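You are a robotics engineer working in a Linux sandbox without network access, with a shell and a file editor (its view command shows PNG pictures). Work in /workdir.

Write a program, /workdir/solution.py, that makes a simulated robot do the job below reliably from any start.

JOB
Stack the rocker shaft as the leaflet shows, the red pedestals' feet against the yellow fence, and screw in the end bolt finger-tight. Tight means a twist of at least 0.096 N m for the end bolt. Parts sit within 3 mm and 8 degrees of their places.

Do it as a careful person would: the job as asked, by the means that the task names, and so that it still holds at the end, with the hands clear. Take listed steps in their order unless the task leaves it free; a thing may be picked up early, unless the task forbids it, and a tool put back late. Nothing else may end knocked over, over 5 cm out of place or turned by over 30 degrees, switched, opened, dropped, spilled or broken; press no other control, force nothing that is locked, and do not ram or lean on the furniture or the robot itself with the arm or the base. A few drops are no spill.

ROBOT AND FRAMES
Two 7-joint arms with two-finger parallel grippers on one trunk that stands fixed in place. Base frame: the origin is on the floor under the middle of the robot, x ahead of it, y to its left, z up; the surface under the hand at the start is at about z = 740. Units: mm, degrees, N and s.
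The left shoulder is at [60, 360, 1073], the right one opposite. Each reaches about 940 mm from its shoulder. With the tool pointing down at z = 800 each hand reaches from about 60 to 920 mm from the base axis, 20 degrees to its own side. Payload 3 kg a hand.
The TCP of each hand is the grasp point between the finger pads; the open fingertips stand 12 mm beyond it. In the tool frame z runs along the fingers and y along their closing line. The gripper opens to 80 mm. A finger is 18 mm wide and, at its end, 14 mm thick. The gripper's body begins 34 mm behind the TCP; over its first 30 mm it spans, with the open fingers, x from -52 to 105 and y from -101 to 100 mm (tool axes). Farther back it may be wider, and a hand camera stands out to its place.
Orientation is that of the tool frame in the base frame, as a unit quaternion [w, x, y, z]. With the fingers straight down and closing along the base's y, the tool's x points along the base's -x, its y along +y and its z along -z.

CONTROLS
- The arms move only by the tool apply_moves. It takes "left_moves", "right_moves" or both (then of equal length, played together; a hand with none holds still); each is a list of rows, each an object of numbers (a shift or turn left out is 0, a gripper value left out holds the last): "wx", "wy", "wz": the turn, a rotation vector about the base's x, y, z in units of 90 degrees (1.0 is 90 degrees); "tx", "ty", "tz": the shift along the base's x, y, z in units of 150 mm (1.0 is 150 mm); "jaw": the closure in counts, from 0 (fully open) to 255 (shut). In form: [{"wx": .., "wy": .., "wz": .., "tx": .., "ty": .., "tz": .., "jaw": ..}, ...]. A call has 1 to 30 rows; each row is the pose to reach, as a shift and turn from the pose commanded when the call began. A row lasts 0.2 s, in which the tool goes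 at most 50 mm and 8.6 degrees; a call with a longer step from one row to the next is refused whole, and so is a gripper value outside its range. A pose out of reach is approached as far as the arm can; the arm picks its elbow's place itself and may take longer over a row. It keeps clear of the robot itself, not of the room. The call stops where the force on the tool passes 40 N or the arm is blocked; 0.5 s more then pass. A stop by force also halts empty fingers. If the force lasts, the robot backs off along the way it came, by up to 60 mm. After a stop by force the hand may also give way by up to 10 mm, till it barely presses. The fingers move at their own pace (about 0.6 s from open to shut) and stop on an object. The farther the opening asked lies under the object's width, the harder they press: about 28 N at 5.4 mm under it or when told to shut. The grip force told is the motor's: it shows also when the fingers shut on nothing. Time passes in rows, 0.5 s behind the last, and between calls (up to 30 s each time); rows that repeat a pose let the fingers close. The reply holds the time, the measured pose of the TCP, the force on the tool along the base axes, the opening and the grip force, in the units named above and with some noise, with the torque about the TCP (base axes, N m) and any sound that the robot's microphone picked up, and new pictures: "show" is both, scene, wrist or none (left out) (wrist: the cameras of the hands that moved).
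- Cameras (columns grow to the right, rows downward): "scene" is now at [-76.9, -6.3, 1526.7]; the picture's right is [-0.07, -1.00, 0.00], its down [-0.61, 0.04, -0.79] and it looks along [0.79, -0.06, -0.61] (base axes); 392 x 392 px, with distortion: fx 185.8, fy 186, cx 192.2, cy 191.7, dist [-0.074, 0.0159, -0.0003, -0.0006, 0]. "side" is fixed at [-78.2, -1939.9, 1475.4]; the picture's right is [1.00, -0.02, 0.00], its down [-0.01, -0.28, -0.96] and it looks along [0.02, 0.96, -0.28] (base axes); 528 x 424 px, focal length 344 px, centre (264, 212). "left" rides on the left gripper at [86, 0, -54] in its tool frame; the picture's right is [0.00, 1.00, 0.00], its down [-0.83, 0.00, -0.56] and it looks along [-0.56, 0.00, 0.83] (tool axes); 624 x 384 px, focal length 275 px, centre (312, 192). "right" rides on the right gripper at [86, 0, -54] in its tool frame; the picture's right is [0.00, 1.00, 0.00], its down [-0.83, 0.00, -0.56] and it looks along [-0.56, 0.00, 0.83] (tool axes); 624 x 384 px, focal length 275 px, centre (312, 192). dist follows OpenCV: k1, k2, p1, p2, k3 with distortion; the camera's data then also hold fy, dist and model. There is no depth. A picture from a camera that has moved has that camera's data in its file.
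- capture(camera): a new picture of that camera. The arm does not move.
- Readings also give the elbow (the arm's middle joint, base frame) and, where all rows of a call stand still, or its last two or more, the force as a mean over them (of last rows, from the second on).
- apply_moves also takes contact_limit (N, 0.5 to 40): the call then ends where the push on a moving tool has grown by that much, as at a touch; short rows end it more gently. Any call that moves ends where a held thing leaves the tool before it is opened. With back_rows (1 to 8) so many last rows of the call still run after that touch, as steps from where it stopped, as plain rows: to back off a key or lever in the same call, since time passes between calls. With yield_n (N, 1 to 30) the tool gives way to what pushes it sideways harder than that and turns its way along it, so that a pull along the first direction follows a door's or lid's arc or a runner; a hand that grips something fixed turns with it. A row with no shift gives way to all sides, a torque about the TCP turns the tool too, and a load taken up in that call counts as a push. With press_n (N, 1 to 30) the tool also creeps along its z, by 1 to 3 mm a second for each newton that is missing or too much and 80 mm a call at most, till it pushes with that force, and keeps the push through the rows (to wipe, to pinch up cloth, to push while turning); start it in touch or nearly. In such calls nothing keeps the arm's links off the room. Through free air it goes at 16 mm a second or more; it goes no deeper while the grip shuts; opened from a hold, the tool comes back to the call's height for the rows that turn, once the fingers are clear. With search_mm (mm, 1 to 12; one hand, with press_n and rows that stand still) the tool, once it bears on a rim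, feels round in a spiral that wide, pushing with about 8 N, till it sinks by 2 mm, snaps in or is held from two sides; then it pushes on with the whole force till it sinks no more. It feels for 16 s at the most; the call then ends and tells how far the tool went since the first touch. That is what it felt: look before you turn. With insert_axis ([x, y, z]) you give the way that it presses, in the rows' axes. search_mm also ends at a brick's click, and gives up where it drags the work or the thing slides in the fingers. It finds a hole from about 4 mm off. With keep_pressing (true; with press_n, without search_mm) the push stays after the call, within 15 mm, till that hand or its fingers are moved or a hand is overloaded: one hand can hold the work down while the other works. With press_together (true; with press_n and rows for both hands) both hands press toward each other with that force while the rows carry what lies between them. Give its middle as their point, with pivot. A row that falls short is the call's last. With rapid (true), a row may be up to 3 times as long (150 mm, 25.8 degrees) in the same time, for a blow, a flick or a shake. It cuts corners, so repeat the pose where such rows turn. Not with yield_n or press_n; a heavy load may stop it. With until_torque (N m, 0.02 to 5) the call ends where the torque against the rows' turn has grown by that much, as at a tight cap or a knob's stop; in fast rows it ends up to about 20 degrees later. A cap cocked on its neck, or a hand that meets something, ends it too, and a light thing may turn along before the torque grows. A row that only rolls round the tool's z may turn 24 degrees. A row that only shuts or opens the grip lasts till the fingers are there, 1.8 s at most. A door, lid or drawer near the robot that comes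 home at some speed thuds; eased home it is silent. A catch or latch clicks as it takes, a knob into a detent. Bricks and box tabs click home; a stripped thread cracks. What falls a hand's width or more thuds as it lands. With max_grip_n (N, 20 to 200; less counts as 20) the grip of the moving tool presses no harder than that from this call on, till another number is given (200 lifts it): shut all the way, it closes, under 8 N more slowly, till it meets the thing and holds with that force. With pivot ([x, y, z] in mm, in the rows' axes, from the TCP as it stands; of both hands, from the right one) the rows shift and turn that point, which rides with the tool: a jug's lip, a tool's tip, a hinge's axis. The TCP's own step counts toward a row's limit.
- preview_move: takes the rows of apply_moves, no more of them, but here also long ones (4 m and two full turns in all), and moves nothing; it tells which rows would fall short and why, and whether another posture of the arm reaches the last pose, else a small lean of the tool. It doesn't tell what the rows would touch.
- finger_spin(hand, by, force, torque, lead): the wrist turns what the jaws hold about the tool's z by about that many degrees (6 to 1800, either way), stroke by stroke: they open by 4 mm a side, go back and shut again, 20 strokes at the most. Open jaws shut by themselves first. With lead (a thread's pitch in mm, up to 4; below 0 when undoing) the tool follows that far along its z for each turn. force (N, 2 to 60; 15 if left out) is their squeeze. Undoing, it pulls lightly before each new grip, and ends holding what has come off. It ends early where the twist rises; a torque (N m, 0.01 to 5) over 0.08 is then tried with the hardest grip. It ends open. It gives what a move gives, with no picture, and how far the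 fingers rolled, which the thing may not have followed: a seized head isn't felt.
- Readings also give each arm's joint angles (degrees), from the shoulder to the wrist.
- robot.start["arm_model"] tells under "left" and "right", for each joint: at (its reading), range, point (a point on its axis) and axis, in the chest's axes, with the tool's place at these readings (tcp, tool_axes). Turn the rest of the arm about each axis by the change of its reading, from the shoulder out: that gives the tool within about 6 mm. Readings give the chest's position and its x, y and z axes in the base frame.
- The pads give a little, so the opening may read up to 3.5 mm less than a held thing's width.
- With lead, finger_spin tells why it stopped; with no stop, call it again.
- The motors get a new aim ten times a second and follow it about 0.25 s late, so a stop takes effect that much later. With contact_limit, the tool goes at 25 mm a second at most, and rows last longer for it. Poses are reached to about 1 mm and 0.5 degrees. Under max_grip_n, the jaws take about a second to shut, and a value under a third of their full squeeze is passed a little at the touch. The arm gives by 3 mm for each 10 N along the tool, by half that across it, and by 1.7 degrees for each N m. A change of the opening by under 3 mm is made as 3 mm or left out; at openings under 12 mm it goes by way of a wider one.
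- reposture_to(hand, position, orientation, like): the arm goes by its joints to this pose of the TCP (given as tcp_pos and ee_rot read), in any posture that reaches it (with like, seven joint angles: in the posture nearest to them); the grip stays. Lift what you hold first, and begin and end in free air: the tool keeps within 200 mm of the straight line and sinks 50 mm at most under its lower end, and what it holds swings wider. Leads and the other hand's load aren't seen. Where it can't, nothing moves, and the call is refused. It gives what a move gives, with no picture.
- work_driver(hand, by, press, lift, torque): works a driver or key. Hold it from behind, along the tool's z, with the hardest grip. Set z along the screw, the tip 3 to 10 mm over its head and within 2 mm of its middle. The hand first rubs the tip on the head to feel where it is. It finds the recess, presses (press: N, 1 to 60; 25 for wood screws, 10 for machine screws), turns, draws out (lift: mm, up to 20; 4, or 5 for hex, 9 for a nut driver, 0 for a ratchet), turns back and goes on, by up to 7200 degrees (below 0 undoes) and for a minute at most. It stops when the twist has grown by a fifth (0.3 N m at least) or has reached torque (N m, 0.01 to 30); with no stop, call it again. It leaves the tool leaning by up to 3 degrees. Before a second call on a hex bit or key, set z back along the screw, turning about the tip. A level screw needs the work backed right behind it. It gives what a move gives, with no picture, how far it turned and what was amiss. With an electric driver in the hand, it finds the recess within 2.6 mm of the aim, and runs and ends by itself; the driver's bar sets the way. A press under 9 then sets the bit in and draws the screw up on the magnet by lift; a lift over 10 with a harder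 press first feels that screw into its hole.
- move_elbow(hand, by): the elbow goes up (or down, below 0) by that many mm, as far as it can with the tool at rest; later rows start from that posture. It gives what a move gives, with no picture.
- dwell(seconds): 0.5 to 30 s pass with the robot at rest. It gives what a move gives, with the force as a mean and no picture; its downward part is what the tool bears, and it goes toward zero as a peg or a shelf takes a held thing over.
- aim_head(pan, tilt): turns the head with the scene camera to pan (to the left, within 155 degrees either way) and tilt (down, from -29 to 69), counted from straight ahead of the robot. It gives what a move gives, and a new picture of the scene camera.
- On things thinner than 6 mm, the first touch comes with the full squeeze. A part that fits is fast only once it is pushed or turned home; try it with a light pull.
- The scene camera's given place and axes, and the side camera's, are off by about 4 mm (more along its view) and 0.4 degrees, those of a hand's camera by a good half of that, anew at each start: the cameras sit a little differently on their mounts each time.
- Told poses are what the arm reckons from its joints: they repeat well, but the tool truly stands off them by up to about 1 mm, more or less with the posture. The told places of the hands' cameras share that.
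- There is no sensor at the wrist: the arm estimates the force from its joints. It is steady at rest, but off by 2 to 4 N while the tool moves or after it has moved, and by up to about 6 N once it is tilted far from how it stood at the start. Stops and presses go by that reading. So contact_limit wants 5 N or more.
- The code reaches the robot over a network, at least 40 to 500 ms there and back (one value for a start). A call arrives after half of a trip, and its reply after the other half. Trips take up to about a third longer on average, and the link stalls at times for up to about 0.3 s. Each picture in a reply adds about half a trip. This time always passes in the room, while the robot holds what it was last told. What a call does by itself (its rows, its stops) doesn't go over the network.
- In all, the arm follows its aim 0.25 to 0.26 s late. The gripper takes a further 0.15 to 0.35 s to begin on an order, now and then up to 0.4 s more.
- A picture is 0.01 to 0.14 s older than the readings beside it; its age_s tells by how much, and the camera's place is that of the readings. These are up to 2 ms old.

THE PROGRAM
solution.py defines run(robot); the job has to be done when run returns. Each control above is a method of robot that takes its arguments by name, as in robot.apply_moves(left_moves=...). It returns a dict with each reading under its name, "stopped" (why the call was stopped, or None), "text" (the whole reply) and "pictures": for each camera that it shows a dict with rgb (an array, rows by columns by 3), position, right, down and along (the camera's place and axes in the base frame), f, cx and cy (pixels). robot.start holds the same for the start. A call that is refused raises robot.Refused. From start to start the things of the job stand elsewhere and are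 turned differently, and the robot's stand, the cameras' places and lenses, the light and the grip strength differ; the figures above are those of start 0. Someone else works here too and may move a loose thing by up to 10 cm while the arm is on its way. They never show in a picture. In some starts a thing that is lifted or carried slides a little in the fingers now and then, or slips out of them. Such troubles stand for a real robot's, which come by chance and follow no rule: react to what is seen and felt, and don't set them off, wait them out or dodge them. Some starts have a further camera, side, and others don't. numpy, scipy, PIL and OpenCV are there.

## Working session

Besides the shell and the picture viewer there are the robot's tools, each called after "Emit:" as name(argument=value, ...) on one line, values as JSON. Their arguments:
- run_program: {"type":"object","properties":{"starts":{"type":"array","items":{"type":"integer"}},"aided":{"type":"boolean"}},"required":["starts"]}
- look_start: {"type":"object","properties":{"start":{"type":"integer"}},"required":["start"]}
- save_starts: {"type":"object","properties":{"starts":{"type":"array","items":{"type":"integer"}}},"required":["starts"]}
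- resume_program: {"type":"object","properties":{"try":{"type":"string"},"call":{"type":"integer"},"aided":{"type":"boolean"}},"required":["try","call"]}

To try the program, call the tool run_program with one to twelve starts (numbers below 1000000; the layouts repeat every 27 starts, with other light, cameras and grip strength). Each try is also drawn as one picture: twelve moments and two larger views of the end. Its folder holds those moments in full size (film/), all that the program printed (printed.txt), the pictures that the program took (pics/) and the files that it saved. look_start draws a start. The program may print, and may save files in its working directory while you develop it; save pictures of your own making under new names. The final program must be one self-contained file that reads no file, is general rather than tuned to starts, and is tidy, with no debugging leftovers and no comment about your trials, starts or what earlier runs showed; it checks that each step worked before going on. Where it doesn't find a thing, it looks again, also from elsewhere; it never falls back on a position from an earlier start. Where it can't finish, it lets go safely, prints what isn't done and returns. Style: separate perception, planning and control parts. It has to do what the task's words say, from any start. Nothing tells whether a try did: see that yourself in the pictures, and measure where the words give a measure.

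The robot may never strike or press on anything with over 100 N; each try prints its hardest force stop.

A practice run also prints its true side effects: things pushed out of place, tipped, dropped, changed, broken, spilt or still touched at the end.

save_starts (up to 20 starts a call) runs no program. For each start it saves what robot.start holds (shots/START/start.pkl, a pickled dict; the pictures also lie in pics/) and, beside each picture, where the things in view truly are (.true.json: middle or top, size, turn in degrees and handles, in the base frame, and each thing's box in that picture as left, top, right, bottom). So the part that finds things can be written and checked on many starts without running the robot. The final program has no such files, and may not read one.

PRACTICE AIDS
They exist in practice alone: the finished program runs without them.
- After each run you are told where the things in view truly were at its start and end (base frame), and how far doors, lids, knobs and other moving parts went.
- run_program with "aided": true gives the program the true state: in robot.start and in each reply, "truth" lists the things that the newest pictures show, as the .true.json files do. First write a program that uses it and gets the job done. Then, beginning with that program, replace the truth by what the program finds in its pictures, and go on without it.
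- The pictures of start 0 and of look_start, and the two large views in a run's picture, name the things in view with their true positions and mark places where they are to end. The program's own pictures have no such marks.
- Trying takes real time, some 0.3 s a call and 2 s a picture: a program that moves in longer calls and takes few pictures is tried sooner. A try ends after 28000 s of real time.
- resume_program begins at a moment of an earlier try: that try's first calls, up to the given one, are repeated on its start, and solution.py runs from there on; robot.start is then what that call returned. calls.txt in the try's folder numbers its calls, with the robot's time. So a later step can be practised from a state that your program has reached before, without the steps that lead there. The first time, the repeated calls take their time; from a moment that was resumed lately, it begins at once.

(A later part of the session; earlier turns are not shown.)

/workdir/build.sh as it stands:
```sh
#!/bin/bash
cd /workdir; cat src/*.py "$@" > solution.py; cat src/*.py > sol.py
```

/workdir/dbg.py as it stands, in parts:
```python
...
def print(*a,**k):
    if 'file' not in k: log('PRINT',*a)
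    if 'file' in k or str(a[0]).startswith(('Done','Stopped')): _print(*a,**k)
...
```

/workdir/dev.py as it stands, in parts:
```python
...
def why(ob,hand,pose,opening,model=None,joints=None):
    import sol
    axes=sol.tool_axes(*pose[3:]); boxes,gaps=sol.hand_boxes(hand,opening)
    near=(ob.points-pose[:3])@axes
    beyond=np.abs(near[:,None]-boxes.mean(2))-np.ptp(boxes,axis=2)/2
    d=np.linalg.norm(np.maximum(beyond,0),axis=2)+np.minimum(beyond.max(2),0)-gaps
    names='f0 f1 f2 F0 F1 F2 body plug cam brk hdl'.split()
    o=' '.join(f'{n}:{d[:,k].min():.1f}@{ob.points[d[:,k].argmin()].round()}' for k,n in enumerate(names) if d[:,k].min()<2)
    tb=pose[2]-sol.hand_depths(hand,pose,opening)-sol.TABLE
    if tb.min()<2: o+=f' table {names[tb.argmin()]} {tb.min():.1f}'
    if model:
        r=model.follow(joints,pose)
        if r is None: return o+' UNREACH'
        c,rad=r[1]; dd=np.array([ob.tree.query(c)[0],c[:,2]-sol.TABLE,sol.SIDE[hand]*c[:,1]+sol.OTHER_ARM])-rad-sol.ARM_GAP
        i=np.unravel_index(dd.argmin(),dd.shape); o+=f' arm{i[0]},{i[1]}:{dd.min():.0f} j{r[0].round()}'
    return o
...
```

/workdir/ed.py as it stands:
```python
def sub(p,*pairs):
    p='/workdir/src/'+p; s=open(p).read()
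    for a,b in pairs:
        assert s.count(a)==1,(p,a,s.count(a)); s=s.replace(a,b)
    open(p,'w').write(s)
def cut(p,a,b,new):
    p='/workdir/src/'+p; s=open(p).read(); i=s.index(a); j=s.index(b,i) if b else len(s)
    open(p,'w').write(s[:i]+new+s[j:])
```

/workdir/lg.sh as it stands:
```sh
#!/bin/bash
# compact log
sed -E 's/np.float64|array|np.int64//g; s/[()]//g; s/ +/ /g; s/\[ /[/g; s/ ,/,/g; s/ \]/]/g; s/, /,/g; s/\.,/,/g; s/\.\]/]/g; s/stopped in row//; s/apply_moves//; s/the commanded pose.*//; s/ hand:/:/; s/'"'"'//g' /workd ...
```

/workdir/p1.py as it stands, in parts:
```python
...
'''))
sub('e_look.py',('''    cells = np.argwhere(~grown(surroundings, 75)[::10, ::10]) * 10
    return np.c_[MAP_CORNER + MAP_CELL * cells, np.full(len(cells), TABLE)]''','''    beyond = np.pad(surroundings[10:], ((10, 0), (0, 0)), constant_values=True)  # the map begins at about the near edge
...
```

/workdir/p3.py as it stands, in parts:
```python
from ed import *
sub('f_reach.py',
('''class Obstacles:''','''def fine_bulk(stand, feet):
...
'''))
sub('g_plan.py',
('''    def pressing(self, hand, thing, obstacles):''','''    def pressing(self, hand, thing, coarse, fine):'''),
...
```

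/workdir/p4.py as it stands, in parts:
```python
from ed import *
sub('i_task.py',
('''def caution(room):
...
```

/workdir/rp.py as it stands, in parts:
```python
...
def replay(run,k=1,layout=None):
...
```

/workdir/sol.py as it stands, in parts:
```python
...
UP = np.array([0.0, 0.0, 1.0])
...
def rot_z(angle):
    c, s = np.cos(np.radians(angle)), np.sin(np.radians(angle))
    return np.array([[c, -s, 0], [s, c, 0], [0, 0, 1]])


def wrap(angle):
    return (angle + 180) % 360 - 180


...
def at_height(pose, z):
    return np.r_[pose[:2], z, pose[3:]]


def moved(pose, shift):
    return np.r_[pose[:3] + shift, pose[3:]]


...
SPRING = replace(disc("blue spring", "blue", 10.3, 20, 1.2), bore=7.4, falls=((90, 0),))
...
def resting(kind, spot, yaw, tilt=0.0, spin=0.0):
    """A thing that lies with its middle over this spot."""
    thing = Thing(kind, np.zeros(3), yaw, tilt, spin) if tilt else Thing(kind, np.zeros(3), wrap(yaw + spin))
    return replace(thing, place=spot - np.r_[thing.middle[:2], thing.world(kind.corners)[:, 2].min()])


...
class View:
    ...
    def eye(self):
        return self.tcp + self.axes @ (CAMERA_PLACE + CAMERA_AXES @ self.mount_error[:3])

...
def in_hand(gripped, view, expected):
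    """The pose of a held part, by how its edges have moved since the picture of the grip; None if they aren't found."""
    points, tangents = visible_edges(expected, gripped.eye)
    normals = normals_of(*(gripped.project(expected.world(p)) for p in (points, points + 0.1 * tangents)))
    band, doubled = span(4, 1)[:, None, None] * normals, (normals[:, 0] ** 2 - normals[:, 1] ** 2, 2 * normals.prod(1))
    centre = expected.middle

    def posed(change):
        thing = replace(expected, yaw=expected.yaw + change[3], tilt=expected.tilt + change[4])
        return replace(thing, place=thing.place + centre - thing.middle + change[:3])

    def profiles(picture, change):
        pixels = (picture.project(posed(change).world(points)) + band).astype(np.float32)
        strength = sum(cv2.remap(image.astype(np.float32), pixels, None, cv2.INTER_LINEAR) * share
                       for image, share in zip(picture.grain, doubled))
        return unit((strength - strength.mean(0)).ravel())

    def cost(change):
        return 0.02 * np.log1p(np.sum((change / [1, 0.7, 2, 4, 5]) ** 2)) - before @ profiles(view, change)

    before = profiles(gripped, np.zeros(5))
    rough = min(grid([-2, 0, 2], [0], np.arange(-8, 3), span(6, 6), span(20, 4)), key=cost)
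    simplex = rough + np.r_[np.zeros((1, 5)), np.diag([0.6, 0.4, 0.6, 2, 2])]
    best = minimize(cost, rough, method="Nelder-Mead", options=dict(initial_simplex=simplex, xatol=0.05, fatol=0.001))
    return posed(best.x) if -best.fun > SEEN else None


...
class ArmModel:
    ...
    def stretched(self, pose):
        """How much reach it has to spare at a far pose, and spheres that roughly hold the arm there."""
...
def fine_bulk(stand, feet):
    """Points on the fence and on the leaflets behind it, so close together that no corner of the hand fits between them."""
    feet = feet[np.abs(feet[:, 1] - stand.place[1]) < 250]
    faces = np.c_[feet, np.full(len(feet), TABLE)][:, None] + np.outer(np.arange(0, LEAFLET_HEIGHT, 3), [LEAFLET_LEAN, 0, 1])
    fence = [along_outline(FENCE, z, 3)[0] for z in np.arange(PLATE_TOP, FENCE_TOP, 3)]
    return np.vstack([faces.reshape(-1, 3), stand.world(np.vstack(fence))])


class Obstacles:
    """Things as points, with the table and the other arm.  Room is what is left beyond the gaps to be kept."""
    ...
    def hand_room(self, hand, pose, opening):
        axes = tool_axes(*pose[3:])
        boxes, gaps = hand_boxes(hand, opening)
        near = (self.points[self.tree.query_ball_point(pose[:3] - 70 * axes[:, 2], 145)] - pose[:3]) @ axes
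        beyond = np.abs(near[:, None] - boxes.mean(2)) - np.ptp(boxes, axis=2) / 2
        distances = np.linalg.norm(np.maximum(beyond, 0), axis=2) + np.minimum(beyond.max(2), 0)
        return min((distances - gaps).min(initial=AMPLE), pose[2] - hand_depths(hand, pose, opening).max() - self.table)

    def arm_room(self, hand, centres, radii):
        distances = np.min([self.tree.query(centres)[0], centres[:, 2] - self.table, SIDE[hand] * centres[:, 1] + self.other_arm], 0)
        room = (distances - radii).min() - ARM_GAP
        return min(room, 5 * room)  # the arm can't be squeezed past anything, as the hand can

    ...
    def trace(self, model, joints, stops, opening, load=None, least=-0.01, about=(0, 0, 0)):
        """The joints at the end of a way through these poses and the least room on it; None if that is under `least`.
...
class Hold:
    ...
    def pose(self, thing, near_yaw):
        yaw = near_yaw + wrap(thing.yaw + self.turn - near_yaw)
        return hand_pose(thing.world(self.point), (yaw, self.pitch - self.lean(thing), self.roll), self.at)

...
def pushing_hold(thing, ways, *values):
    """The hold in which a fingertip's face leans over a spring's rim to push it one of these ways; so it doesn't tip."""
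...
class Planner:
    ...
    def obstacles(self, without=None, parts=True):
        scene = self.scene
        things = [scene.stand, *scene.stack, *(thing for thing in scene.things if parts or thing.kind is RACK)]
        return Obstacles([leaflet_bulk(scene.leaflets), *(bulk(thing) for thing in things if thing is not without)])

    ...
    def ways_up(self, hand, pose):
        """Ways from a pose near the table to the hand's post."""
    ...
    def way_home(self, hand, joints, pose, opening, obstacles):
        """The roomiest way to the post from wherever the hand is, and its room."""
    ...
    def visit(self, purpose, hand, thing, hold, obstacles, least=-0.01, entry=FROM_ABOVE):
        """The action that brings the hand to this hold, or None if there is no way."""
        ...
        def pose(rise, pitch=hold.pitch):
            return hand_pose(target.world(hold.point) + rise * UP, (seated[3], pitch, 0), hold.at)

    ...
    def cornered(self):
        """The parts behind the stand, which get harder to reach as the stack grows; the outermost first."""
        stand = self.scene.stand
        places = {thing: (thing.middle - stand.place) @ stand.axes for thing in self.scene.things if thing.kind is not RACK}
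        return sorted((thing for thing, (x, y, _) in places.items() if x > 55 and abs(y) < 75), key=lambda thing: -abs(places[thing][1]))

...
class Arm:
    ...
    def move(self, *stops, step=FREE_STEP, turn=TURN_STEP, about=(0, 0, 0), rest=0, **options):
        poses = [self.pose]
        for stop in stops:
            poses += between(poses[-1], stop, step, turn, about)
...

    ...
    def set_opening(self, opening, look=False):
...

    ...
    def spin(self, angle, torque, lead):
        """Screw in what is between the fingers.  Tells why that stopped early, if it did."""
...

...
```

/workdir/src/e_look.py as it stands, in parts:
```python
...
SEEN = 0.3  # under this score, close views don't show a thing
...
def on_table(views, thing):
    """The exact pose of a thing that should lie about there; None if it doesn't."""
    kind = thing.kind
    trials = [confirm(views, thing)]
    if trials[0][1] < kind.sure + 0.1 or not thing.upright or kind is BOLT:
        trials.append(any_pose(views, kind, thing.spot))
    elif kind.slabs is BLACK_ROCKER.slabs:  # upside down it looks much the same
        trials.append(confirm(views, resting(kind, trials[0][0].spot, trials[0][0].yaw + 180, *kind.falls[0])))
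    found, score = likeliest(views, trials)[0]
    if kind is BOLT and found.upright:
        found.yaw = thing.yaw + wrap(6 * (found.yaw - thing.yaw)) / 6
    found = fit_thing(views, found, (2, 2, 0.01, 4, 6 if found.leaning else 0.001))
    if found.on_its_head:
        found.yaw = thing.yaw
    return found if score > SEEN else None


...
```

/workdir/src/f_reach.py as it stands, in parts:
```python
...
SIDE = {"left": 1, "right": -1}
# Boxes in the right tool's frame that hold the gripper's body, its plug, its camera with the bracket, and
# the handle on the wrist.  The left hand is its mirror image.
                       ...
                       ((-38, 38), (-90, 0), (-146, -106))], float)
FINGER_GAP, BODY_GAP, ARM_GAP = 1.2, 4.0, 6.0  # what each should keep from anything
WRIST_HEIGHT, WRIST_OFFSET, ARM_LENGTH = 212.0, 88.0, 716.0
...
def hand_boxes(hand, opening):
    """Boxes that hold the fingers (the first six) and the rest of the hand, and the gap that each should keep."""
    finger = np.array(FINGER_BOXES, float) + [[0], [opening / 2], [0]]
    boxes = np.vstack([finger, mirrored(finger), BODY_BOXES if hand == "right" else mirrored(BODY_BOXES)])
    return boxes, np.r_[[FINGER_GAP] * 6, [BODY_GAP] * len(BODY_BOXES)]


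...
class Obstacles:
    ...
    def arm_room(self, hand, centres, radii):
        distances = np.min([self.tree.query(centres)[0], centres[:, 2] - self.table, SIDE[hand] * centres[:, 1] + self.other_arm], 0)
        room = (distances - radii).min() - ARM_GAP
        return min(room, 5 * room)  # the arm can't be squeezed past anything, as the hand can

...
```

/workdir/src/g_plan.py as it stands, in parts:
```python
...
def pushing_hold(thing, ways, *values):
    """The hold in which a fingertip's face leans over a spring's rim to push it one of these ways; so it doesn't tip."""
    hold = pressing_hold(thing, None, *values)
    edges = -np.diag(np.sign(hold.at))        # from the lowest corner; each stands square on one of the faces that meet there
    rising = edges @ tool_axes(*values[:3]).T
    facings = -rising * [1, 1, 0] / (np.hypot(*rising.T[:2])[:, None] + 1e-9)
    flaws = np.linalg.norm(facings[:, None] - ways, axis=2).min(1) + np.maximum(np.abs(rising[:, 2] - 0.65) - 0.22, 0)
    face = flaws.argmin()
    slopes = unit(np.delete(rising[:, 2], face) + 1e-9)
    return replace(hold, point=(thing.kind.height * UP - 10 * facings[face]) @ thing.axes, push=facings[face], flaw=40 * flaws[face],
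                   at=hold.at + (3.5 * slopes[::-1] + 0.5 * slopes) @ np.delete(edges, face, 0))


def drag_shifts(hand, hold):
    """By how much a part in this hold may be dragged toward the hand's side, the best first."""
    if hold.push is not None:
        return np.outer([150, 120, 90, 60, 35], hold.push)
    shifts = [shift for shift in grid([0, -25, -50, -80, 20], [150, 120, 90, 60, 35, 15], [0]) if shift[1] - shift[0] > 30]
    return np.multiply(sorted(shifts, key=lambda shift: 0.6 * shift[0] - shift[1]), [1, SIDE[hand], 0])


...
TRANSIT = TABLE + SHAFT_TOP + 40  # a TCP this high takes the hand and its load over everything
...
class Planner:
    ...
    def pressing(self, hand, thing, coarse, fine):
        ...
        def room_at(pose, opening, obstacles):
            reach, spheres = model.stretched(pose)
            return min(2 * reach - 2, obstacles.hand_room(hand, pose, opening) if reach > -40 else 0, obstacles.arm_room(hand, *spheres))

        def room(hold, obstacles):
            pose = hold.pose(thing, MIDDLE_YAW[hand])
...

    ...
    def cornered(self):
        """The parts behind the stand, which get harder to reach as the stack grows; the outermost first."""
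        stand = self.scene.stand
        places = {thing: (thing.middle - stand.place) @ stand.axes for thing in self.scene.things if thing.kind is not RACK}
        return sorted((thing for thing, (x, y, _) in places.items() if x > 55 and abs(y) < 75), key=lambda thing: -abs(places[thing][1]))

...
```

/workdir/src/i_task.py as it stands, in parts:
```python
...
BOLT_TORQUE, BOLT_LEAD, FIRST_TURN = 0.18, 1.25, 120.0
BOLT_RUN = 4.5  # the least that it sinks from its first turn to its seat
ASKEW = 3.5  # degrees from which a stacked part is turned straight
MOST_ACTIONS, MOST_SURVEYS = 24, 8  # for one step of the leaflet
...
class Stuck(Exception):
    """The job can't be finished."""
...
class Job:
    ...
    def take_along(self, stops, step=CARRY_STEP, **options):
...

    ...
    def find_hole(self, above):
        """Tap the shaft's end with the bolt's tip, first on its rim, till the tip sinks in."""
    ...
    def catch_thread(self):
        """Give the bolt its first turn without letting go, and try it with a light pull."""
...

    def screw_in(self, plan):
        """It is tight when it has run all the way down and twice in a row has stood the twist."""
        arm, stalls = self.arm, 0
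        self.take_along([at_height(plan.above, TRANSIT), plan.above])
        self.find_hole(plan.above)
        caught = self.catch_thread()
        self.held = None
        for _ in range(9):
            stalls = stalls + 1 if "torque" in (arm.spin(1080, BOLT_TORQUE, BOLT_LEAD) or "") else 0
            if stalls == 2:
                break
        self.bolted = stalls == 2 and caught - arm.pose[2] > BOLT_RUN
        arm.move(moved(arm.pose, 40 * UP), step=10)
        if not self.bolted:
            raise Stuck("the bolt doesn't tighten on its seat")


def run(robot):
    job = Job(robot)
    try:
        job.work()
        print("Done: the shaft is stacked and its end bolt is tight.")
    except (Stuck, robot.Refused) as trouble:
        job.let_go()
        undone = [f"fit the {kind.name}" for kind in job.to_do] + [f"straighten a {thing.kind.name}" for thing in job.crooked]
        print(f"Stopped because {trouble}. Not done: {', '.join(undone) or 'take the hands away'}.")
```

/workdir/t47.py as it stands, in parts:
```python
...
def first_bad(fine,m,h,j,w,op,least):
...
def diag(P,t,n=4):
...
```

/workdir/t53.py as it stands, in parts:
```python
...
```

```bash
cd /workdir && cat > p5.py <<'EOF'
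from ed import *
cut('f_reach.py','# Boxes in the right tool','FINGER_GAP,','''# Boxes in the right tool's frame that hold the gripper's body, its rounded ends, its plug, its camera with
# the bracket, and the handle on the wrist.  The left hand is its mirror image.
BODY_BOXES = np.array([((-22, 22), (-85, 85), (-108, -34)), ((-9, 9), (-89, 89), (-95, -47)),
                       ((-52, -22), (-17, 17), (-78, -38)), ((77, 106), (-14, 14), (-76, -44)),
                       ((22, 85), (-8, 8), (-108, -66)), ((-38, 38), (-90, 0), (-146, -106))], float)
BODY_ROUNDING = np.array([0, 13, 0, 0, 0, 0])     # by which each box grows all round
''')
sub('f_reach.py',("[BODY_GAP] * len(BODY_BOXES)]","BODY_GAP + BODY_ROUNDING]"))
EOF
python p5.py; sed -i 's/body plug cam/body ends plug cam/' dev.py; ./build.sh dbg.py
(OMP_NUM_THREADS=1 python t53.py 038_start75 1 > o1.txt & OMP_NUM_THREADS=1 python t53.py 038_start78 1 > o2.txt; wait); cat o1.txt o2.txt | cut -c1-260
```

```text
[854.  -80.5 740. ]
time 57.270822048187256
0.5 right [843.72 -50.91 811.21 200.   -27.41 -56.68] 80 reach 22.0 arm 0.5 push [ 0.34 -0.94 -0.  ] flaw 0.0  table ends 0.5
-2.7 right [899.4  -81.46 802.59 -88.   -51.61  40.34] 80 reach -0.3 arm 2.4 push [-1.   -0.03 -0.  ] flaw 0.0 body:0.2@[ 967. -120.  860.]
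-3.9 right [852.12 -62.12 809.34 219.26 -38.74 -54.85] 80 reach -1.0 arm 27.7 push [-0.99 -0.1  -0.  ] flaw 2.8  table ends -2.6
-5.1 right [866.49 -60.26 813.82 142.    13.3  -64.78] 80 reach 26.3 arm -5.0 push [-0.62 -0.79 -0.  ] flaw 1.4 cam:-5.1@[ 940. -147.  812.] table ends -5.1
-6.6 left [ 837.66 -110.2   806.27 -204.84  -50.     52.09] 73 reach -2.2 arm 20.0 push [ 0.42  0.91 -0.  ] flaw 3.4 body:-6.0@[749. -80. 904.] ends:-6.4@[751. -88. 910.] plug:-2.4@[767. -96. 810.] hdl:-6.6@[742. -80. 907.] table ends -6.6
-7.6 left [ 841.07 -109.45  810.95 -200.    -49.08   56.95] 80 reach -2.8 arm 19.2 push [ 0.34  0.94 -0.  ] flaw 0.0 body:-2.0@[751. -81. 910.] ends:-0.4@[751. -85. 916.] plug:1.1@[751. -81. 832.] hdl:-7.6@[742. -80. 910.] table ends -7.6
-8.9 left [804.82 -93.85 773.27  98.94 -58.53   0.65] 80 reach -2.8 arm 45.5 push [-0.17  0.98 -0.  ] flaw 0.0 f0:-6.7@[ 757. -104.  775.] f1:-6.6@[751. -97. 781.] f2:-8.9@[747. -80. 787.] body:-7.9@[742. -80. 808.] ends:-5.2@[742. -80. 805.]
-8.9 left [804.82 -93.84 773.26  98.94 -58.59   0.65] 80 reach -2.8 arm 45.4 push [-0.17  0.98 -0.  ] flaw 0.0 f0:-6.7@[ 757. -104.  775.] f1:-6.6@[751. -97. 781.] f2:-8.9@[747. -80. 787.] body:-7.9@[742. -80. 808.] ends:-5.1@[742. -80. 805.]
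[851.5 -56.  740. ]
time 57.271270513534546
-1.0 right [846.58 -28.1  809.33  13.87  17.63  58.12] 74 reach 1.9 arm 21.0 push [ 0.24 -0.97 -0.  ] flaw 0.1 body:-0.8@[801. -68. 928.] ends:-1.0@[801. -65. 931.] cam:-1.0@[763. -57. 834.] table ends -1.0
-1.3 right [850.8  -37.94 780.72   9.96  14.38  40.6 ] 10 reach 0.3 arm 7.5 push [ 0.17 -0.98 -0.  ] flaw 0.0 body:-1.3@[801. -47. 910.] ends:-0.4@[801. -34. 907.] cam:-1.0@[763. -57. 810.] table ends -1.3
-4.1 right [804.71 -52.12 779.33 -87.29 -58.09  -8.07] 80 reach 2.2 arm 36.9 push [-0.17 -0.98 -0.  ] flaw 0.0 F0:-4.1@[753. -48. 787.] F1:-1.8@[757. -57. 799.] body:-4.1@[800. -70. 817.] ends:0.7@[800. -70. 814.] plug:-1.2@[ 821. -110.  750.] cam:-1.6@[801. -
-5.0 right [864.72 -23.63 809.75 166.    -0.   -52.77] 80 reach -1.5 arm 11.8 push [-0.24 -0.97 -0.  ] flaw 0.0 plug:-5.0@[801. -68. 859.]
-7.4 right [857.27 -41.26 780.36 173.98  -4.31 -45.28] 7 reach -2.7 arm 14.4 push [-0.1  -0.99 -0.  ] flaw 0.0 body:0.9@[ 821. -110.  750.] plug:-7.4@[801. -68. 829.] cam:-3.1@[955. -98. 809.] hdl:0.7@[801. -68. 940.] table ends -7.4
-9.4 right [852.38 -38.6  783.87 -16.01  -5.59  48.49] 16 reach -3.5 arm 19.7 push [-0.28 -0.96 -0.  ] flaw 0.0 body:-5.5@[ 815. -110.  750.] ends:-3.8@[ 821. -110.  750.] cam:-9.4@[757. -57. 822.] brk:-2.5@[792. -70. 838.] table ends -9.4
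-10.3 right [803.4  -51.75 779.66  95.61  45.06   7.67] 80 reach -4.1 arm 19.9 push [-0.03 -1.   -0.  ] flaw 0.0 f0:-5.4@[753. -53. 787.] f1:-2.2@[757. -57. 799.] body:-10.3@[800. -70. 820.] ends:-7.8@[800. -70. 820.] plug:-10.3@[801. -62. 835.] table cam -9.8
-11.6 left [851.71 -80.4  813.59  -2.    23.21 -64.15] 80 reach -4.8 arm 1.9 push [ 0.03  1.   -0.  ] flaw 1.2 body:-11.6@[801. -32. 916.] ends:-11.2@[820.   1. 750.] cam:-8.1@[753. -53. 822.] brk:-11.2@[794. -30. 838.] table ends -6.2
  act right [846.58 -28.1  809.33  13.87  17.63  58.12] -2.5 [ 0.  0. 35.] [ 14.38 -58.25   0.  ] [  1.  85.  37.  38.  28.  51. -20.] [('red pedestal', array([ 837., -189.,  740.]))]
  act right [850.8  -37.94 780.72   9.96  14.38  40.6 ] -1.3 [ 0.  0. 35.] [  25.94 -147.74    0.  ] [ 5. 86. 34. 36. 10. 46. -7.] [('red pedestal', array([ 837., -189.,  740.])), ('red pedestal', array([ 859., -288.,  740.]))]
  act right [804.71 -52.12 779.33 -87.29 -58.09  -8.07] -4.9 [ 0.  0. 35.] [ -26.05 -147.72    0.  ] [ 2. 84. 27. 40. 35. 65. 80.] [('red pedestal', array([ 760., -200.,  740.])), ('red pedestal', array([ 837., -189.,  740.]))]
```

```bash
cd /workdir && cat > t54.py <<'EOF'
import t47,rp,sys
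from sol import *
P,V=rp.replay(sys.argv[1],int(sys.argv[2]))
for t in P.cornered():
    if t.kind is SPRING: t47.diag(P,t,2)
EOF
OMP_NUM_THREADS=1 python t54.py 038_start75 1 | cut -c1-230 | head -50
```

```text
cornered blue spring [854.  -80.5 740. ] [144.  19.   0.]
time 54.331703901290894
0.5 right [843.72 -50.91 811.21 200.   -27.41 -56.68] 80 [ 0.34 -0.94 -0.  ] flaw 0.0 reach 22.0  table ends 0.5
    entry [ 0.  0. 90.] down ok
    entry [ -20. -120.   90.] down ok
    entry [  20. -120.   90.] down ok
    entry [ -60. -120.   90.] down [844. -51. 811. 200. -27. -57.]  table ends 0.5 arm0,2:-1 j[ -16.   92.   66.   56.   -8.   37. -193.]
    entry [  0. -70.  90.] down ok
    entry [-40. -60.  90.] down ok
    entry [-15. -30.  90.] down ok
      shift [ 12. -33.  -0.] True ok
      shift [ 21. -56.  -0.] True [ 864. -107.  811.  200.  -27.  -57.] cam:-3.2@[ 960. -160.  848.] table ends 0.5 UNREACH
      shift [ 31. -85.  -0.] True [ 867. -114.  811.  200.  -27.  -57.] cam:-5.3@[ 962. -165.  850.] table ends 0.5 UNREACH
      shift [  41. -113.   -0.] False [ 868. -119.  811.  200.  -27.  -57.] cam:-6.2@[ 962. -170.  851.] table ends 0.5 UNREACH
      shift [  51. -141.   -0.] False [ 869. -121.  811.  200.  -27.  -57.] cam:-6.7@[ 962. -174.  851.] table ends 0.5 UNREACH
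-2.7 right [899.4  -81.46 802.59 -88.   -51.61  40.34] 80 [-1.   -0.03 -0.  ] flaw 0.0 reach -0.3 body:0.2@[ 967. -120.  860.]
    entry [ 0.  0. 90.] down [899. -81. 838. -88. -52.  40.]  arm0,2:-2 j[-6. 86. 49. 44. 19. 33. 43.]
    entry [ -20. -120.   90.] down [899. -81. 803. -88. -52.  40.] body:0.2@[ 967. -120.  860.] UNREACH
    entry [  20. -120.   90.] down [899. -81. 817. -88. -52.  40.]  arm0,2:-1 j[-2. 88. 44. 37. 25. 35. 40.]
    entry [ -60. -120.   90.] down [899. -81. 803. -88. -52.  40.] body:0.2@[ 967. -120.  860.] UNREACH
    entry [  0. -70.  90.] down [899. -81. 817. -88. -52.  40.]  arm0,2:-1 j[-2. 88. 45. 37. 24. 35. 41.]
    entry [-40. -60.  90.] down [899. -81. 803. -88. -52.  40.] body:0.2@[ 967. -120.  860.] UNREACH
    entry [-15. -30.  90.] down [899. -81. 817. -88. -52.  40.]  arm0,2:-1 j[-2. 89. 46. 37. 22. 35. 41.]
-3.9 right [852.12 -62.12 809.34 219.26 -38.74 -54.85] 80 [-0.99 -0.1  -0.  ] flaw 2.8 reach -1.0  table ends -2.6
-5.1 right [866.49 -60.26 813.82 142.    13.3  -64.78] 80 [-0.62 -0.79 -0.  ] flaw 1.4 reach 26.3 cam:-5.1@[ 940. -147.  812.] table ends -5.1
-6.6 left [ 837.66 -110.2   806.27 -204.84  -50.     52.09] 73 [ 0.42  0.91 -0.  ] flaw 3.4 reach -2.2 body:-6.0@[749. -80. 904.] ends:-6.4@[751. -88. 910.] plug:-2.4@[767. -96. 810.] hdl:-6.6@[742. -80. 907.] table ends -6.6
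-7.6 left [ 841.07 -109.45  810.95 -200.    -49.08   56.95] 80 [ 0.34  0.94 -0.  ] flaw 0.0 reach -2.8 body:-2.0@[751. -81. 910.] ends:-0.4@[751. -85. 916.] plug:1.1@[751. -81. 832.] hdl:-7.6@[742. -80. 910.] table ends -7.6
```

```bash
cd /workdir && cat > t55.py <<'EOF'
from rp import *
import t47
P,V=replay('038_start75',1); sc=P.scene; h='right'; m=P.models[h]
t=[t for t in P.cornered() if t.kind is SPRING][0]
coarse=P.obstacles(t,parts=False); fine=Obstacles([coarse.points,fine_bulk(sc.stand,sc.leaflets)])
def room_at(pose,op):
    reach,sp=m.stretched(pose); return min(2*reach-2,fine.hand_room(h,pose,op),fine.arm_room(h,*sp))
for ang in (20,10,0,-10,-20,-30,-40):
    way=rot_z(ang)@[0,-1,0]
    def cost(v):
        hold=pushing_hold(t,way[None],*v); pose=hold.pose(t,72)
        return hold.flaw-min(room_at(pose,hold.opening),room_at(moved(pose,40*hold.push),hold.opening))
    best=min((minimize(cost,np.array([180+ang,p,-57,80.]),method='Nelder-Mead',options=dict(initial_simplex=np.array([180+ang,p,-57,80.])+np.r_[np.zeros((1,4)),4*np.eye(4)],maxfev=250)) for p in (-25,0)),key=lambda r:r.fun)
    hold=pushing_hold(t,way[None],*best.x); pose=hold.pose(t,72)
    a=P.visit('drag',h,t,hold,fine,-30)
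    print(ang,round(-best.fun,1),pose,round(hold.opening),hold.push,a and why(fine,h,pose,hold.opening,m,a.joints),'| end',why(fine,h,moved(pose,40*hold.push),80))
    if a and ang in (20,-10):
        on=[pose,moved(pose,35*hold.push),moved(pose,35*hold.push+20*UP)]; e=fine.trace(m,a.joints,on,80,least=-30)
        print('    home',e and (e[1],P.way_home(h,e[0],on[-1],80,coarse)))
        for way in list(P.ways_up(h,on[-1]))[:10]: print('       ',t47.first_bad(coarse,m,h,e[0],way,80,-2)[0][:150])
EOF
OMP_NUM_THREADS=1 python t55.py | cut -c1-250 | head -60
```

```text
20 0.6 [843.78 -50.89 811.21 200.   -27.01 -56.67] 80 [ 0.34 -0.94 -0.  ]  table ends 0.6 arm0,2:2 j[ -17.   95.   70.   55.  -16.   38. -190.] | end cam:0.6@[ 959. -138.  845.] table ends 0.6
    home (np.float64(0.6158285649787558), ([array([855.75, -83.78, 866.21, 200.  , -27.01, -56.67]), array([ 855.75,  -83.78, 1062.  ,  200.  ,  -27.01,  -56.67]), array([ 634.79,  -99.94, 1062.  ,  180.02,  -34.2 ,    0.  ])], np.float64(17.33691488
        ok
        ok
        ok
        ok
        ok
        ok
        ok
        ok
        [ 784. -109.  957.  200.  -27.  -57.] body:-8.0@[ 751. -120. 1010.] ends:-6.2@[ 751. -120. 1010.] arm0,8:44 j[ -40.   76.   73.   91.  -16.   32. -179
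        [ 784. -109.  957.  200.  -27.  -57.] body:-8.0@[ 751. -120. 1010.] ends:-6.2@[ 751. -120. 1010.] arm0,8:44 j[ -40.   76.   73.   91.  -16.   32. -179
10 -0.8 [850.42 -52.06 812.28 190.   -20.87 -59.5 ] 80 [ 0.17 -0.98 -0.  ]  table ends -0.8 arm0,2:1 j[ -16.   95.   70.   55.  -14.   36. -186.] | end cam:-0.8@[ 955. -152.  839.] table ends -0.8
0 -1.7 [856.59 -53.71 812.92 180.   -13.45 -61.4 ] 80 [ 0. -1. -0.] cam:-1.3@[ 952. -120.  833.] table ends -1.3 arm0,2:-1 j[ -15.   95.   69.   53.  -12.   35. -182.] | end cam:-1.2@[ 952. -160.  833.] table ends -1.3
-10 -5.6 [853.97 -51.88 812.44 170.     0.   -59.98] 80 [-0.17 -0.98 -0.  ] cam:-5.6@[ 949. -116.  827.] table ends 1.9 arm0,2:-2 j[ -11.   93.   65.   46.   -8.   44. -178.] | end cam:-1.2@[ 945. -156.  821.] table ends 1.9
    home (np.float64(-4.170126386211734), ([array([847.89, -86.35, 867.44, 170.  ,   0.  , -59.98]), array([ 847.89,  -86.35, 1062.  ,  170.  ,    0.  ,  -59.98]), array([ 520., -220., 1062.,  170.,    0.,    0.]), array([ 634.79,  -99.94, 1062.  ,  
        ok
        ok
        ok
        ok
        [ 808. -100.  970.  170.    0.  -60.] plug:-2.5@[ 751. -118.  998.] arm0,8:45 j[ -34.   72.   69.   82.   -7.   37. -168.]
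        [ 808. -100.  970.  170.    0.  -60.] plug:-2.5@[ 751. -118.  998.] arm0,8:45 j[ -34.   72.   69.   82.   -7.   37. -168.]
        ok
        ok
        [ 800. -103.  916.  170.    0.  -60.] plug:-3.4@[ 746. -120.  951.] arm0,8:42 j[ -34.   76.   68.   84.   -8.   34. -171.]
        [ 800. -103.  916.  170.    0.  -60.] plug:-3.4@[ 746. -120.  951.] arm0,8:42 j[ -34.   76.   68.   84.   -8.   34. -171.]
-20 -3.4 [858.01 -55.46 813.47 160.11   1.31 -63.49] 80 [-0.34 -0.94 -0.  ] cam:-2.3@[ 944. -134.  818.] table ends -2.3 arm0,2:-1 j[ -17.   94.   68.   57.  -10.   30. -174.] | end  table ends -2.3
-30 -5.5 [863.21 -57.7  813.64 150.     8.56 -64.01] 80 [-0.5  -0.87 -0.  ] cam:-4.3@[ 942. -142.  815.] table ends -3.6 arm0,2:-2 j[ -16.   94.   69.   57.   -9.   28. -171.] | end  table ends -3.6
-40 -6.6 [867.46 -60.8  813.79 140.    14.89 -64.69] 80 [-0.64 -0.77 -0.  ] None | end  table ends -5.2
```

```bash
cd /workdir && cat > p5.py <<'EOF'
from ed import *
sub('f_reach.py',("min(room, 5 * room)","min(room, 2.5 * room)"))
sub('g_plan.py',("obstacles.arm_room(hand, *spheres))\n\n        def room(hold","obstacles.arm_room(hand, *spheres) - 3)\n\n        def room(hold"),
("(3.5 * slopes[::-1] + 0.5 * slopes)","(4.5 * slopes[::-1] + 0.5 * slopes)"),
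("np.outer([150, 120, 90, 60, 35], hold.push)","np.outer([90, 60, 35], hold.push)  # on a long push it would roll off the fingertip"),
("if x > 55 and abs(y) < 75), key=lambda thing: -abs(places[thing][1]))","if x > 55 and abs(y) < (75 if thing.upright else 100)),\n                      key=lambda thing: -abs(places[thing][1]))"))
sub('e_look.py',('''        found.yaw = thing.yaw
    return found if score > SEEN else None
''','''        found.yaw = thing.yaw
    if kind.round and not found.upright and abs(wrap(found.yaw - thing.yaw)) > 90:  # on its side, its ends are alike
        found = resting(kind, found.spot, found.yaw + 180, found.tilt)
    return found if score > (SEEN if abs(found.tilt - thing.tilt) < 25 else min(kind.sure, 0.42) - 0.05) else None
'''))
sub('i_task.py',("BOLT_RUN = 4.5  # the least that it sinks from its first turn to its seat","BOLT_RUN = 7.0  # how far it sinks from its first turn to its seat"))
cut('i_task.py','    def screw_in(self','def run(robot)','''    def screw_in(self, plan):
        """It is tight when it has twice in a row stood the twist, and its head is then felt to be all the way down."""
        arm, stalls = self.arm, 0
        self.take_along([at_height(plan.above, TRANSIT), plan.above])
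        self.find_hole(plan.above)
        caught = self.catch_thread()
        self.held = None
        for _ in range(9):
            stalls = stalls + 1 if "torque" in (arm.spin(1080, BOLT_TORQUE, BOLT_LEAD) or "") else 0
            if stalls == 2:
                break
            if stalls:  # the last twist is given with the fingers well down on the head
                arm.move(at_height(arm.pose, caught - BOLT_RUN - 1), step=1.5, contact_limit=6)
        arm.move(at_height(arm.pose, caught + BOLT_GRIP + 5), step=10)
        arm.set_opening(0)
        arm.move(at_height(arm.pose, caught - BOLT_RUN), step=1.5, contact_limit=6)
        self.bolted = stalls == 2 and caught + BOLT_GRIP - arm.pose[2] > BOLT_RUN - 2.5
        arm.move(moved(arm.pose, 30 * UP), step=10)
        if not self.bolted:
            raise Stuck("the bolt doesn't tighten on its seat")


''')
sub('i_task.py',("ASKEW = 3.5 ","BOLT_GRIP = 8.0  # how far the fingertips reach down its head\nASKEW = 3.5 "))
EOF
python p5.py; ./build.sh dbg.py
(OMP_NUM_THREADS=1 python t53.py 038_start75 1 > o1.txt & OMP_NUM_THREADS=1 python t53.py 038_start78 1 > o2.txt; wait); cat o1.txt o2.txt | grep -vE "^-[5-9]|^-1[0-9]\." | cut -c1-260
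```

```text
[854.  -80.5 740. ]
time 55.92143797874451
-0.3 right [843.26 -50.99 811.02 200.   -26.41 -57.3 ] 80 reach 19.5 arm 2.7 push [ 0.34 -0.94 -0.  ] flaw 0.0  table ends -0.3
-2.5 right [897.48 -78.09 803.86 -83.99 -49.71  43.61] 80 reach -0.3 arm 1.9 push [-0.99 -0.1  -0.  ] flaw 0.0 
[851.5 -56.  740. ]
time 60.3056218624115
-0.4 right [851.07 -40.65 776.9    8.    13.31  37.74] 0 reach 0.8 arm 2.9 push [ 0.14 -0.99 -0.  ] flaw 0.0 body:-0.3@[801. -41. 907.] ends:0.9@[801. -31. 904.] cam:-0.4@[757. -57. 799.] brk:1.3@[792. -70. 823.] table ends -0.0
-1.1 right [846.86 -27.66 806.77  12.06  15.61  56.72] 70 reach 0.5 arm 19.4 push [ 0.21 -0.98 -0.  ] flaw 0.0 body:0.6@[801. -68. 928.] ends:0.8@[801. -59. 931.] cam:-1.1@[757. -57. 822.] table ends -1.1
-1.5 right [849.94 -37.54 780.6    9.82  14.01  40.66] 11 reach 0.3 arm 7.5 push [ 0.17 -0.99 -0.  ] flaw 0.1 body:-1.5@[801. -47. 910.] ends:-0.7@[801. -34. 907.] cam:-1.5@[763. -57. 810.] brk:2.0@[797. -70. 826.] table ends -1.4
-3.3 right [805.49 -52.08 778.64 -87.35 -59.32  -7.65] 80 reach 2.1 arm 38.2 push [-0.17 -0.98 -0.  ] flaw 0.0 F0:-3.3@[753. -48. 787.] F1:-1.1@[757. -57. 787.] body:-3.3@[795. -70. 817.] ends:1.3@[800. -70. 811.] plug:-3.0@[ 821. -110.  750.] cam:-1.5@[801. -
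  act right [846.86 -27.66 806.77  12.06  15.61  56.72] 30.0 [ -20. -120.   35.] [ 12.53 -58.68   0.  ] [  4.  86.  31.  34.  33.  53. -18.] [('red pedestal', array([ 837., -189.,  740.]))]
  act right [849.94 -37.54 780.6    9.82  14.01  40.66] -1.5 [ 0.  0. 35.] [ 15.35 -88.68   0.  ] [ 5. 86. 34. 36. 10. 47. -7.] [('red pedestal', array([ 837., -189.,  740.]))]
  act right [805.49 -52.08 778.64 -87.35 -59.32  -7.65] 30.0 [ -20. -120.   35.] [-15.63 -88.63   0.  ] [ 2. 84. 26. 39. 38. 66. 79.] [('red pedestal', array([ 760., -200.,  740.]))]
```

```bash
cd /workdir && ./lg.sh 038_start75 | grep -B8 -A6 "MISS" | cut -c1-200 | head -34; echo; ./lg.sh 038_start53 | grep -E -B4 -A1 "slid|MISS|another" | cut -c1-190 | head -60
```

```text
[170 614] hand#24 s0.57 red pedestal [-0.3,0,-0.2],0.2,-0.1 w 37.4 true tilt 34
[180 638] shaft#25 red pedestal s0.60 [-1.1,-0.1,0.3],-1.6 true [-0.3,0,-0.1],-2.0,1
[180 638] shaft#26 black rocker s0.37 [0.2,0.3,-0.6],1.6 true [1.3,-0.2,-0.1],1.0,0
[185 648] ACTION 2 silver rocker stack,left,silver rocker,[529.1,-65.8,755.1,-91.5,-15,0],room 30,open 80,None 0s
[192 664] table#27 silver rocker 1 s0.57 [524.7,-67.5,740],88,0.0 moved [0.7 0.5 0] err [-0.4,0.2,0],0.3,0
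[193 667] table#28 silver rocker 2 s0.58 [524.8,-67.5,740],88,0.0 moved [0.1 -0. 0] err [-0.3,0.1,0],0.2,0
[198 681] hand#29 s0.36 silver rocker [0,-0.1,-0.2],-0.1,-0.4 w 67.7 true tilt 19
[202 692] stop  None [684.7 -88.1 1005.6] [-25.4 19.8 2.7] 22.8  9 left: the force on the tool passed its limit at 40 N the readings are from 
[204 695] MISS left [705.6 -105.1 1007.5 -179.9 -79. 0] [713.3 -108. 1008.7 -179.7 -79. 0.1] [26.8 38.7 18.7 90.9 -120.8 52.6 -51.1]
[210 710] shaft#30 silver rocker s0.43 [-0.2,-0.2,-0.4],35.0 true [0.1,0.5,0.1],35.0,0
[210 710] shaft#31 black rocker s0.00 None true [1.3,-0.2,-0.1],1.0,0
[210 710] shaft#32 silver rocker s0.43 [-0.2,-0.2,-0.4],35.0 true [0.1,0.5,0.1],35.0,0
[211 713] shaft#33 silver rocker s0.47 [-1.5,-0.2,0.7],35.2 true [0.1,0.5,0.1],35.0,0
[214 721] stop  7 [687.6 -106.6 814.4] [-2.7 -0.7 0.5] 33.5  21 left: the force on the tool changed by as much as was asked; the commanded 
[215 723] shaft#34 silver rocker s0.49 [-1.1,-0,0.4],1.3 true [1.3,0.1,0.1],1.0,0
--
[233 767] hand#37 s0.25 blue spring [-0,0,-0],0.6,1.6 w 20.2 true tilt 19
[243 790] shaft#38 blue spring s0.49 [-1.2,-0.3,-1.2],-8.0 true [0.2,-0.3,-0.1],169.0,0
[243 790] shaft#39 silver rocker s0.40 [-0.7,0.4,1],1.2 true [1.3,0.1,0.1],1.0,0
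[248 799] ACTION 4 silver rocker stack,left,silver rocker,[682.3,116,755.1,-180,-15,0],room 30,open 80,None 1s
[255 814] table#40 silver rocker 1 s0.60 [680.7,121.3,740],-1,0.0 moved [0.7 0.3 0] err [-1.5,-0.7,0],-0.6,0
[256 817] table#41 silver rocker 2 s0.56 [681.4,121.1,740],-1,0.0 moved [0.6 -0.3 -0] err [-0.8,-0.9,-0],-0.6,0
[261 830] hand#42 s0.31 silver rocker [0,-0,-0],-0.2,0.1 w 67.7 true tilt 19
[265 839] stop  None [694.1 -92.3 1005.8] [-20.1 18.6 0.8] 39.4  8 left: the held thing left the tool; 
[267 842] MISS left [705.7 -105.1 1007.5 -179.8 -79. 0] [711.8 -111.1 1008.5 -179.9 -78.8 0.2] [27.4 38.7 18.3 90.7 -120.5 52.2 -51]
[273 856] shaft#43 silver rocker s0.42 [-0.8,-0.2,0.3],38.3 true [0.9,0.4,0.1],38.0,0
[273 856] shaft#44 silver rocker s0.41 [-0.5,0.2,0.4],1.1 true [1.3,0.1,0.1],1.0,0
[273 856] shaft#45 silver rocker s0.42 [-0.8,-0.2,0.3],38.3 true [0.9,0.4,0.1],38.0,0
[274 859] shaft#46 silver rocker s0.45 [-1.1,-0.5,0.6],38.5 true [0.9,0.4,0.1],38.0,0
[277 867] stop  7 [687.8 -107.2 848.5] [-1.1 -0.8 -1.1] 33.8  21 left: the force on the tool changed by as much as was asked; the commanded 
[278 869] shaft#47 silver rocker s0.50 [-0.5,-0.1,0.4],1.4 true [1.3,0.1,0.1],1.0,0

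[250 590] ACTION 7 copper ring stack,right,copper ring,[604.5,-225,772,120,0,0],room 30,open 36,None 1s
[257 606] table#52 copper ring 1 s0.71 [604,-225,764],1,0.0 moved [-0.5 0. -0] err [-1,0,-0],-3.0,0
[258 609] table#53 copper ring 2 s0.75 [604.1,-225,764],4,0.0 moved [0. -0.1 -0] err [-0.9,-0,-0],0.5,0
[263 620] hand#54 s0.25 copper ring [2.1,0.5,-1.1],1.6,-20.4 w 21.8 true tilt 34
[263 620] PRINT Trouble: it has slid in the fingers.
[274 638] table#55 copper ring 1 s0.76 [507.8,-164.7,740],45,0.0 moved [-2.2 0.3 -0] err [-1.2,0.3,-0],3.0,0
[276 642] ACTION 7 copper ring stack,right,copper ring,[507.8,-164.7,753.2,120,0,0],room 30,open 36,None 0s
[278 647] table#56 copper ring 1 s0.83 [507.7,-165.6,740],45,0.0 moved [-0.1 -0.9 0] err [-1.3,-0.6,0],3.0,0
[279 650] table#57 copper ring 2 s0.83 [507.8,-165.6,740],40,0.0 moved [0.1 -0.1 -0] err [-1.2,-0.6,-0],-1.8,0
[284 661] hand#58 s0.35 copper ring [0.1,0.1,-2.9],-4.6,-20.3 w 21.5 true tilt 34
[284 661] PRINT Trouble: it has slid in the fingers.
[292 676] table#59 copper ring 1 s0.77 [511,-164.4,740],90,0.0 moved [1. 0.6 -0] err [-1,0.6,-0],-9.0,0
[297 683] ACTION 7 copper ring stack,right,copper ring,[511,-164.4,753.2,135,0,0],room 30,open 36,None 1s
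[299 688] table#60 copper ring 1 s0.82 [511.2,-165,740],90,0.0 moved [0.2 -0.6 0] err [-0.8,0,0],-9.0,0
[300 691] table#61 copper ring 2 s0.82 [511.4,-165,740],85,0.0 moved [0.2 -0.1 -0] err [-0.6,-0,-0],-13.6,0
[305 702] hand#62 s0.28 copper ring [2.3,0.1,-0.8],-4.7,-22.7 w 21.5 true tilt 34
[305 702] PRINT Trouble: it has slid in the fingers.
[310 714] stop  5 [512.1 -165.1 756.5] [0.7 0. 2.8] 21.5  8 right: the force on the tool changed by as much as was asked; the commanded 
--
[398 879] ACTION 9 copper ring stack,right,copper ring,[604.5,-274.5,772,120,0,0],room 30,open 36,None 1s
[405 896] table#81 copper ring 1 s0.71 [604.4,-275,764],0,0.0 moved [-0.1 -0.5 0] err [-0.6,0,0],5.0,0
[406 899] table#82 copper ring 2 s0.72 [604.4,-274.8,764],-10,0.0 moved [0.1 0.2 0] err [-0.6,0.2,0],-5.2,0
[411 909] hand#83 s0.22 copper ring [2.1,0.1,-1],0.4,-20.2 w 21.8 true tilt 34
[411 909] PRINT Trouble: it has slid in the fingers.
[419 925] table#84 copper ring 1 s0.76 [507.6,-163.8,740],45,0.0 moved [-2.4 1.2 0] err [-1.4,1.2,0],-5.0,0
--
[519 1115] table#103 silver rocker 1 s0.57 [762.8,114.9,740],33,0.0 moved [-0.2 -0.1 -0] err [0.7,0.5,-0],-0.2,0
[520 1118] table#104 silver rocker 2 s0.58 [762.8,114.9,740],33,0.0 moved [-0. -0.1 -0] err [0.7,0.5,-0],-0.1,0
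[525 1129] hand#105 s0.28 silver rocker [0.1,-0,0],-0.0,-0.6 w 67.6 true tilt 19
[529 1138] stop  None [696.2 -92.1 1004.5] [-20.3 18.3 -1.9] 38.9  9 left: the held thing left the tool; 
[532 1142] MISS left [706.3 -104.5 1006.7 -180.1 -75. 0] [711.4 -109.7 1006.5 -180.1 -74.9 0.5] [25.9 38.5 19.2 90.3 -117. 48.9 -54.2]
[537 1150] shaft#106 silver rocker s0.40 [-0,-0.4,1],30.7 true [0.2,-0.1,1.3],30.0,0
--
[542 1160] shaft#110 silver rocker s0.46 [-0.5,-0.3,1.8],1.1 true [1,-0.5,1.3],0.0,0
[547 1166] ACTION 13 blue spring drag,right,blue spring,[784.6,-164.5,775.3,-92.7,-25.5,-2.8],room 14,open 75,[820.8,-329.5,740],0.0 108s
[555 1220] table#111 blue spring 1 s0.64 [831.8,-179.5,740],-7,0.0 moved [0.5 0.4 0] err [-1.2,2.5,0],-174.8,0
[556 1221] table#112 blue spring 2 s0.50 [831.5,-179.4,740],-176,0.0 moved [-0.2 0.1 -0] err [-1.5,2.6,-0],15.9,0
[556 1221] PRINT Trouble: the blue spring needs another approach.
[559 1235] ACTION 13 blue spring carry,right,blue spring,[829.8,-179.5,755.6,3.9,20,0],room 11,open 34,[510,-165,740],0.0 10s
```

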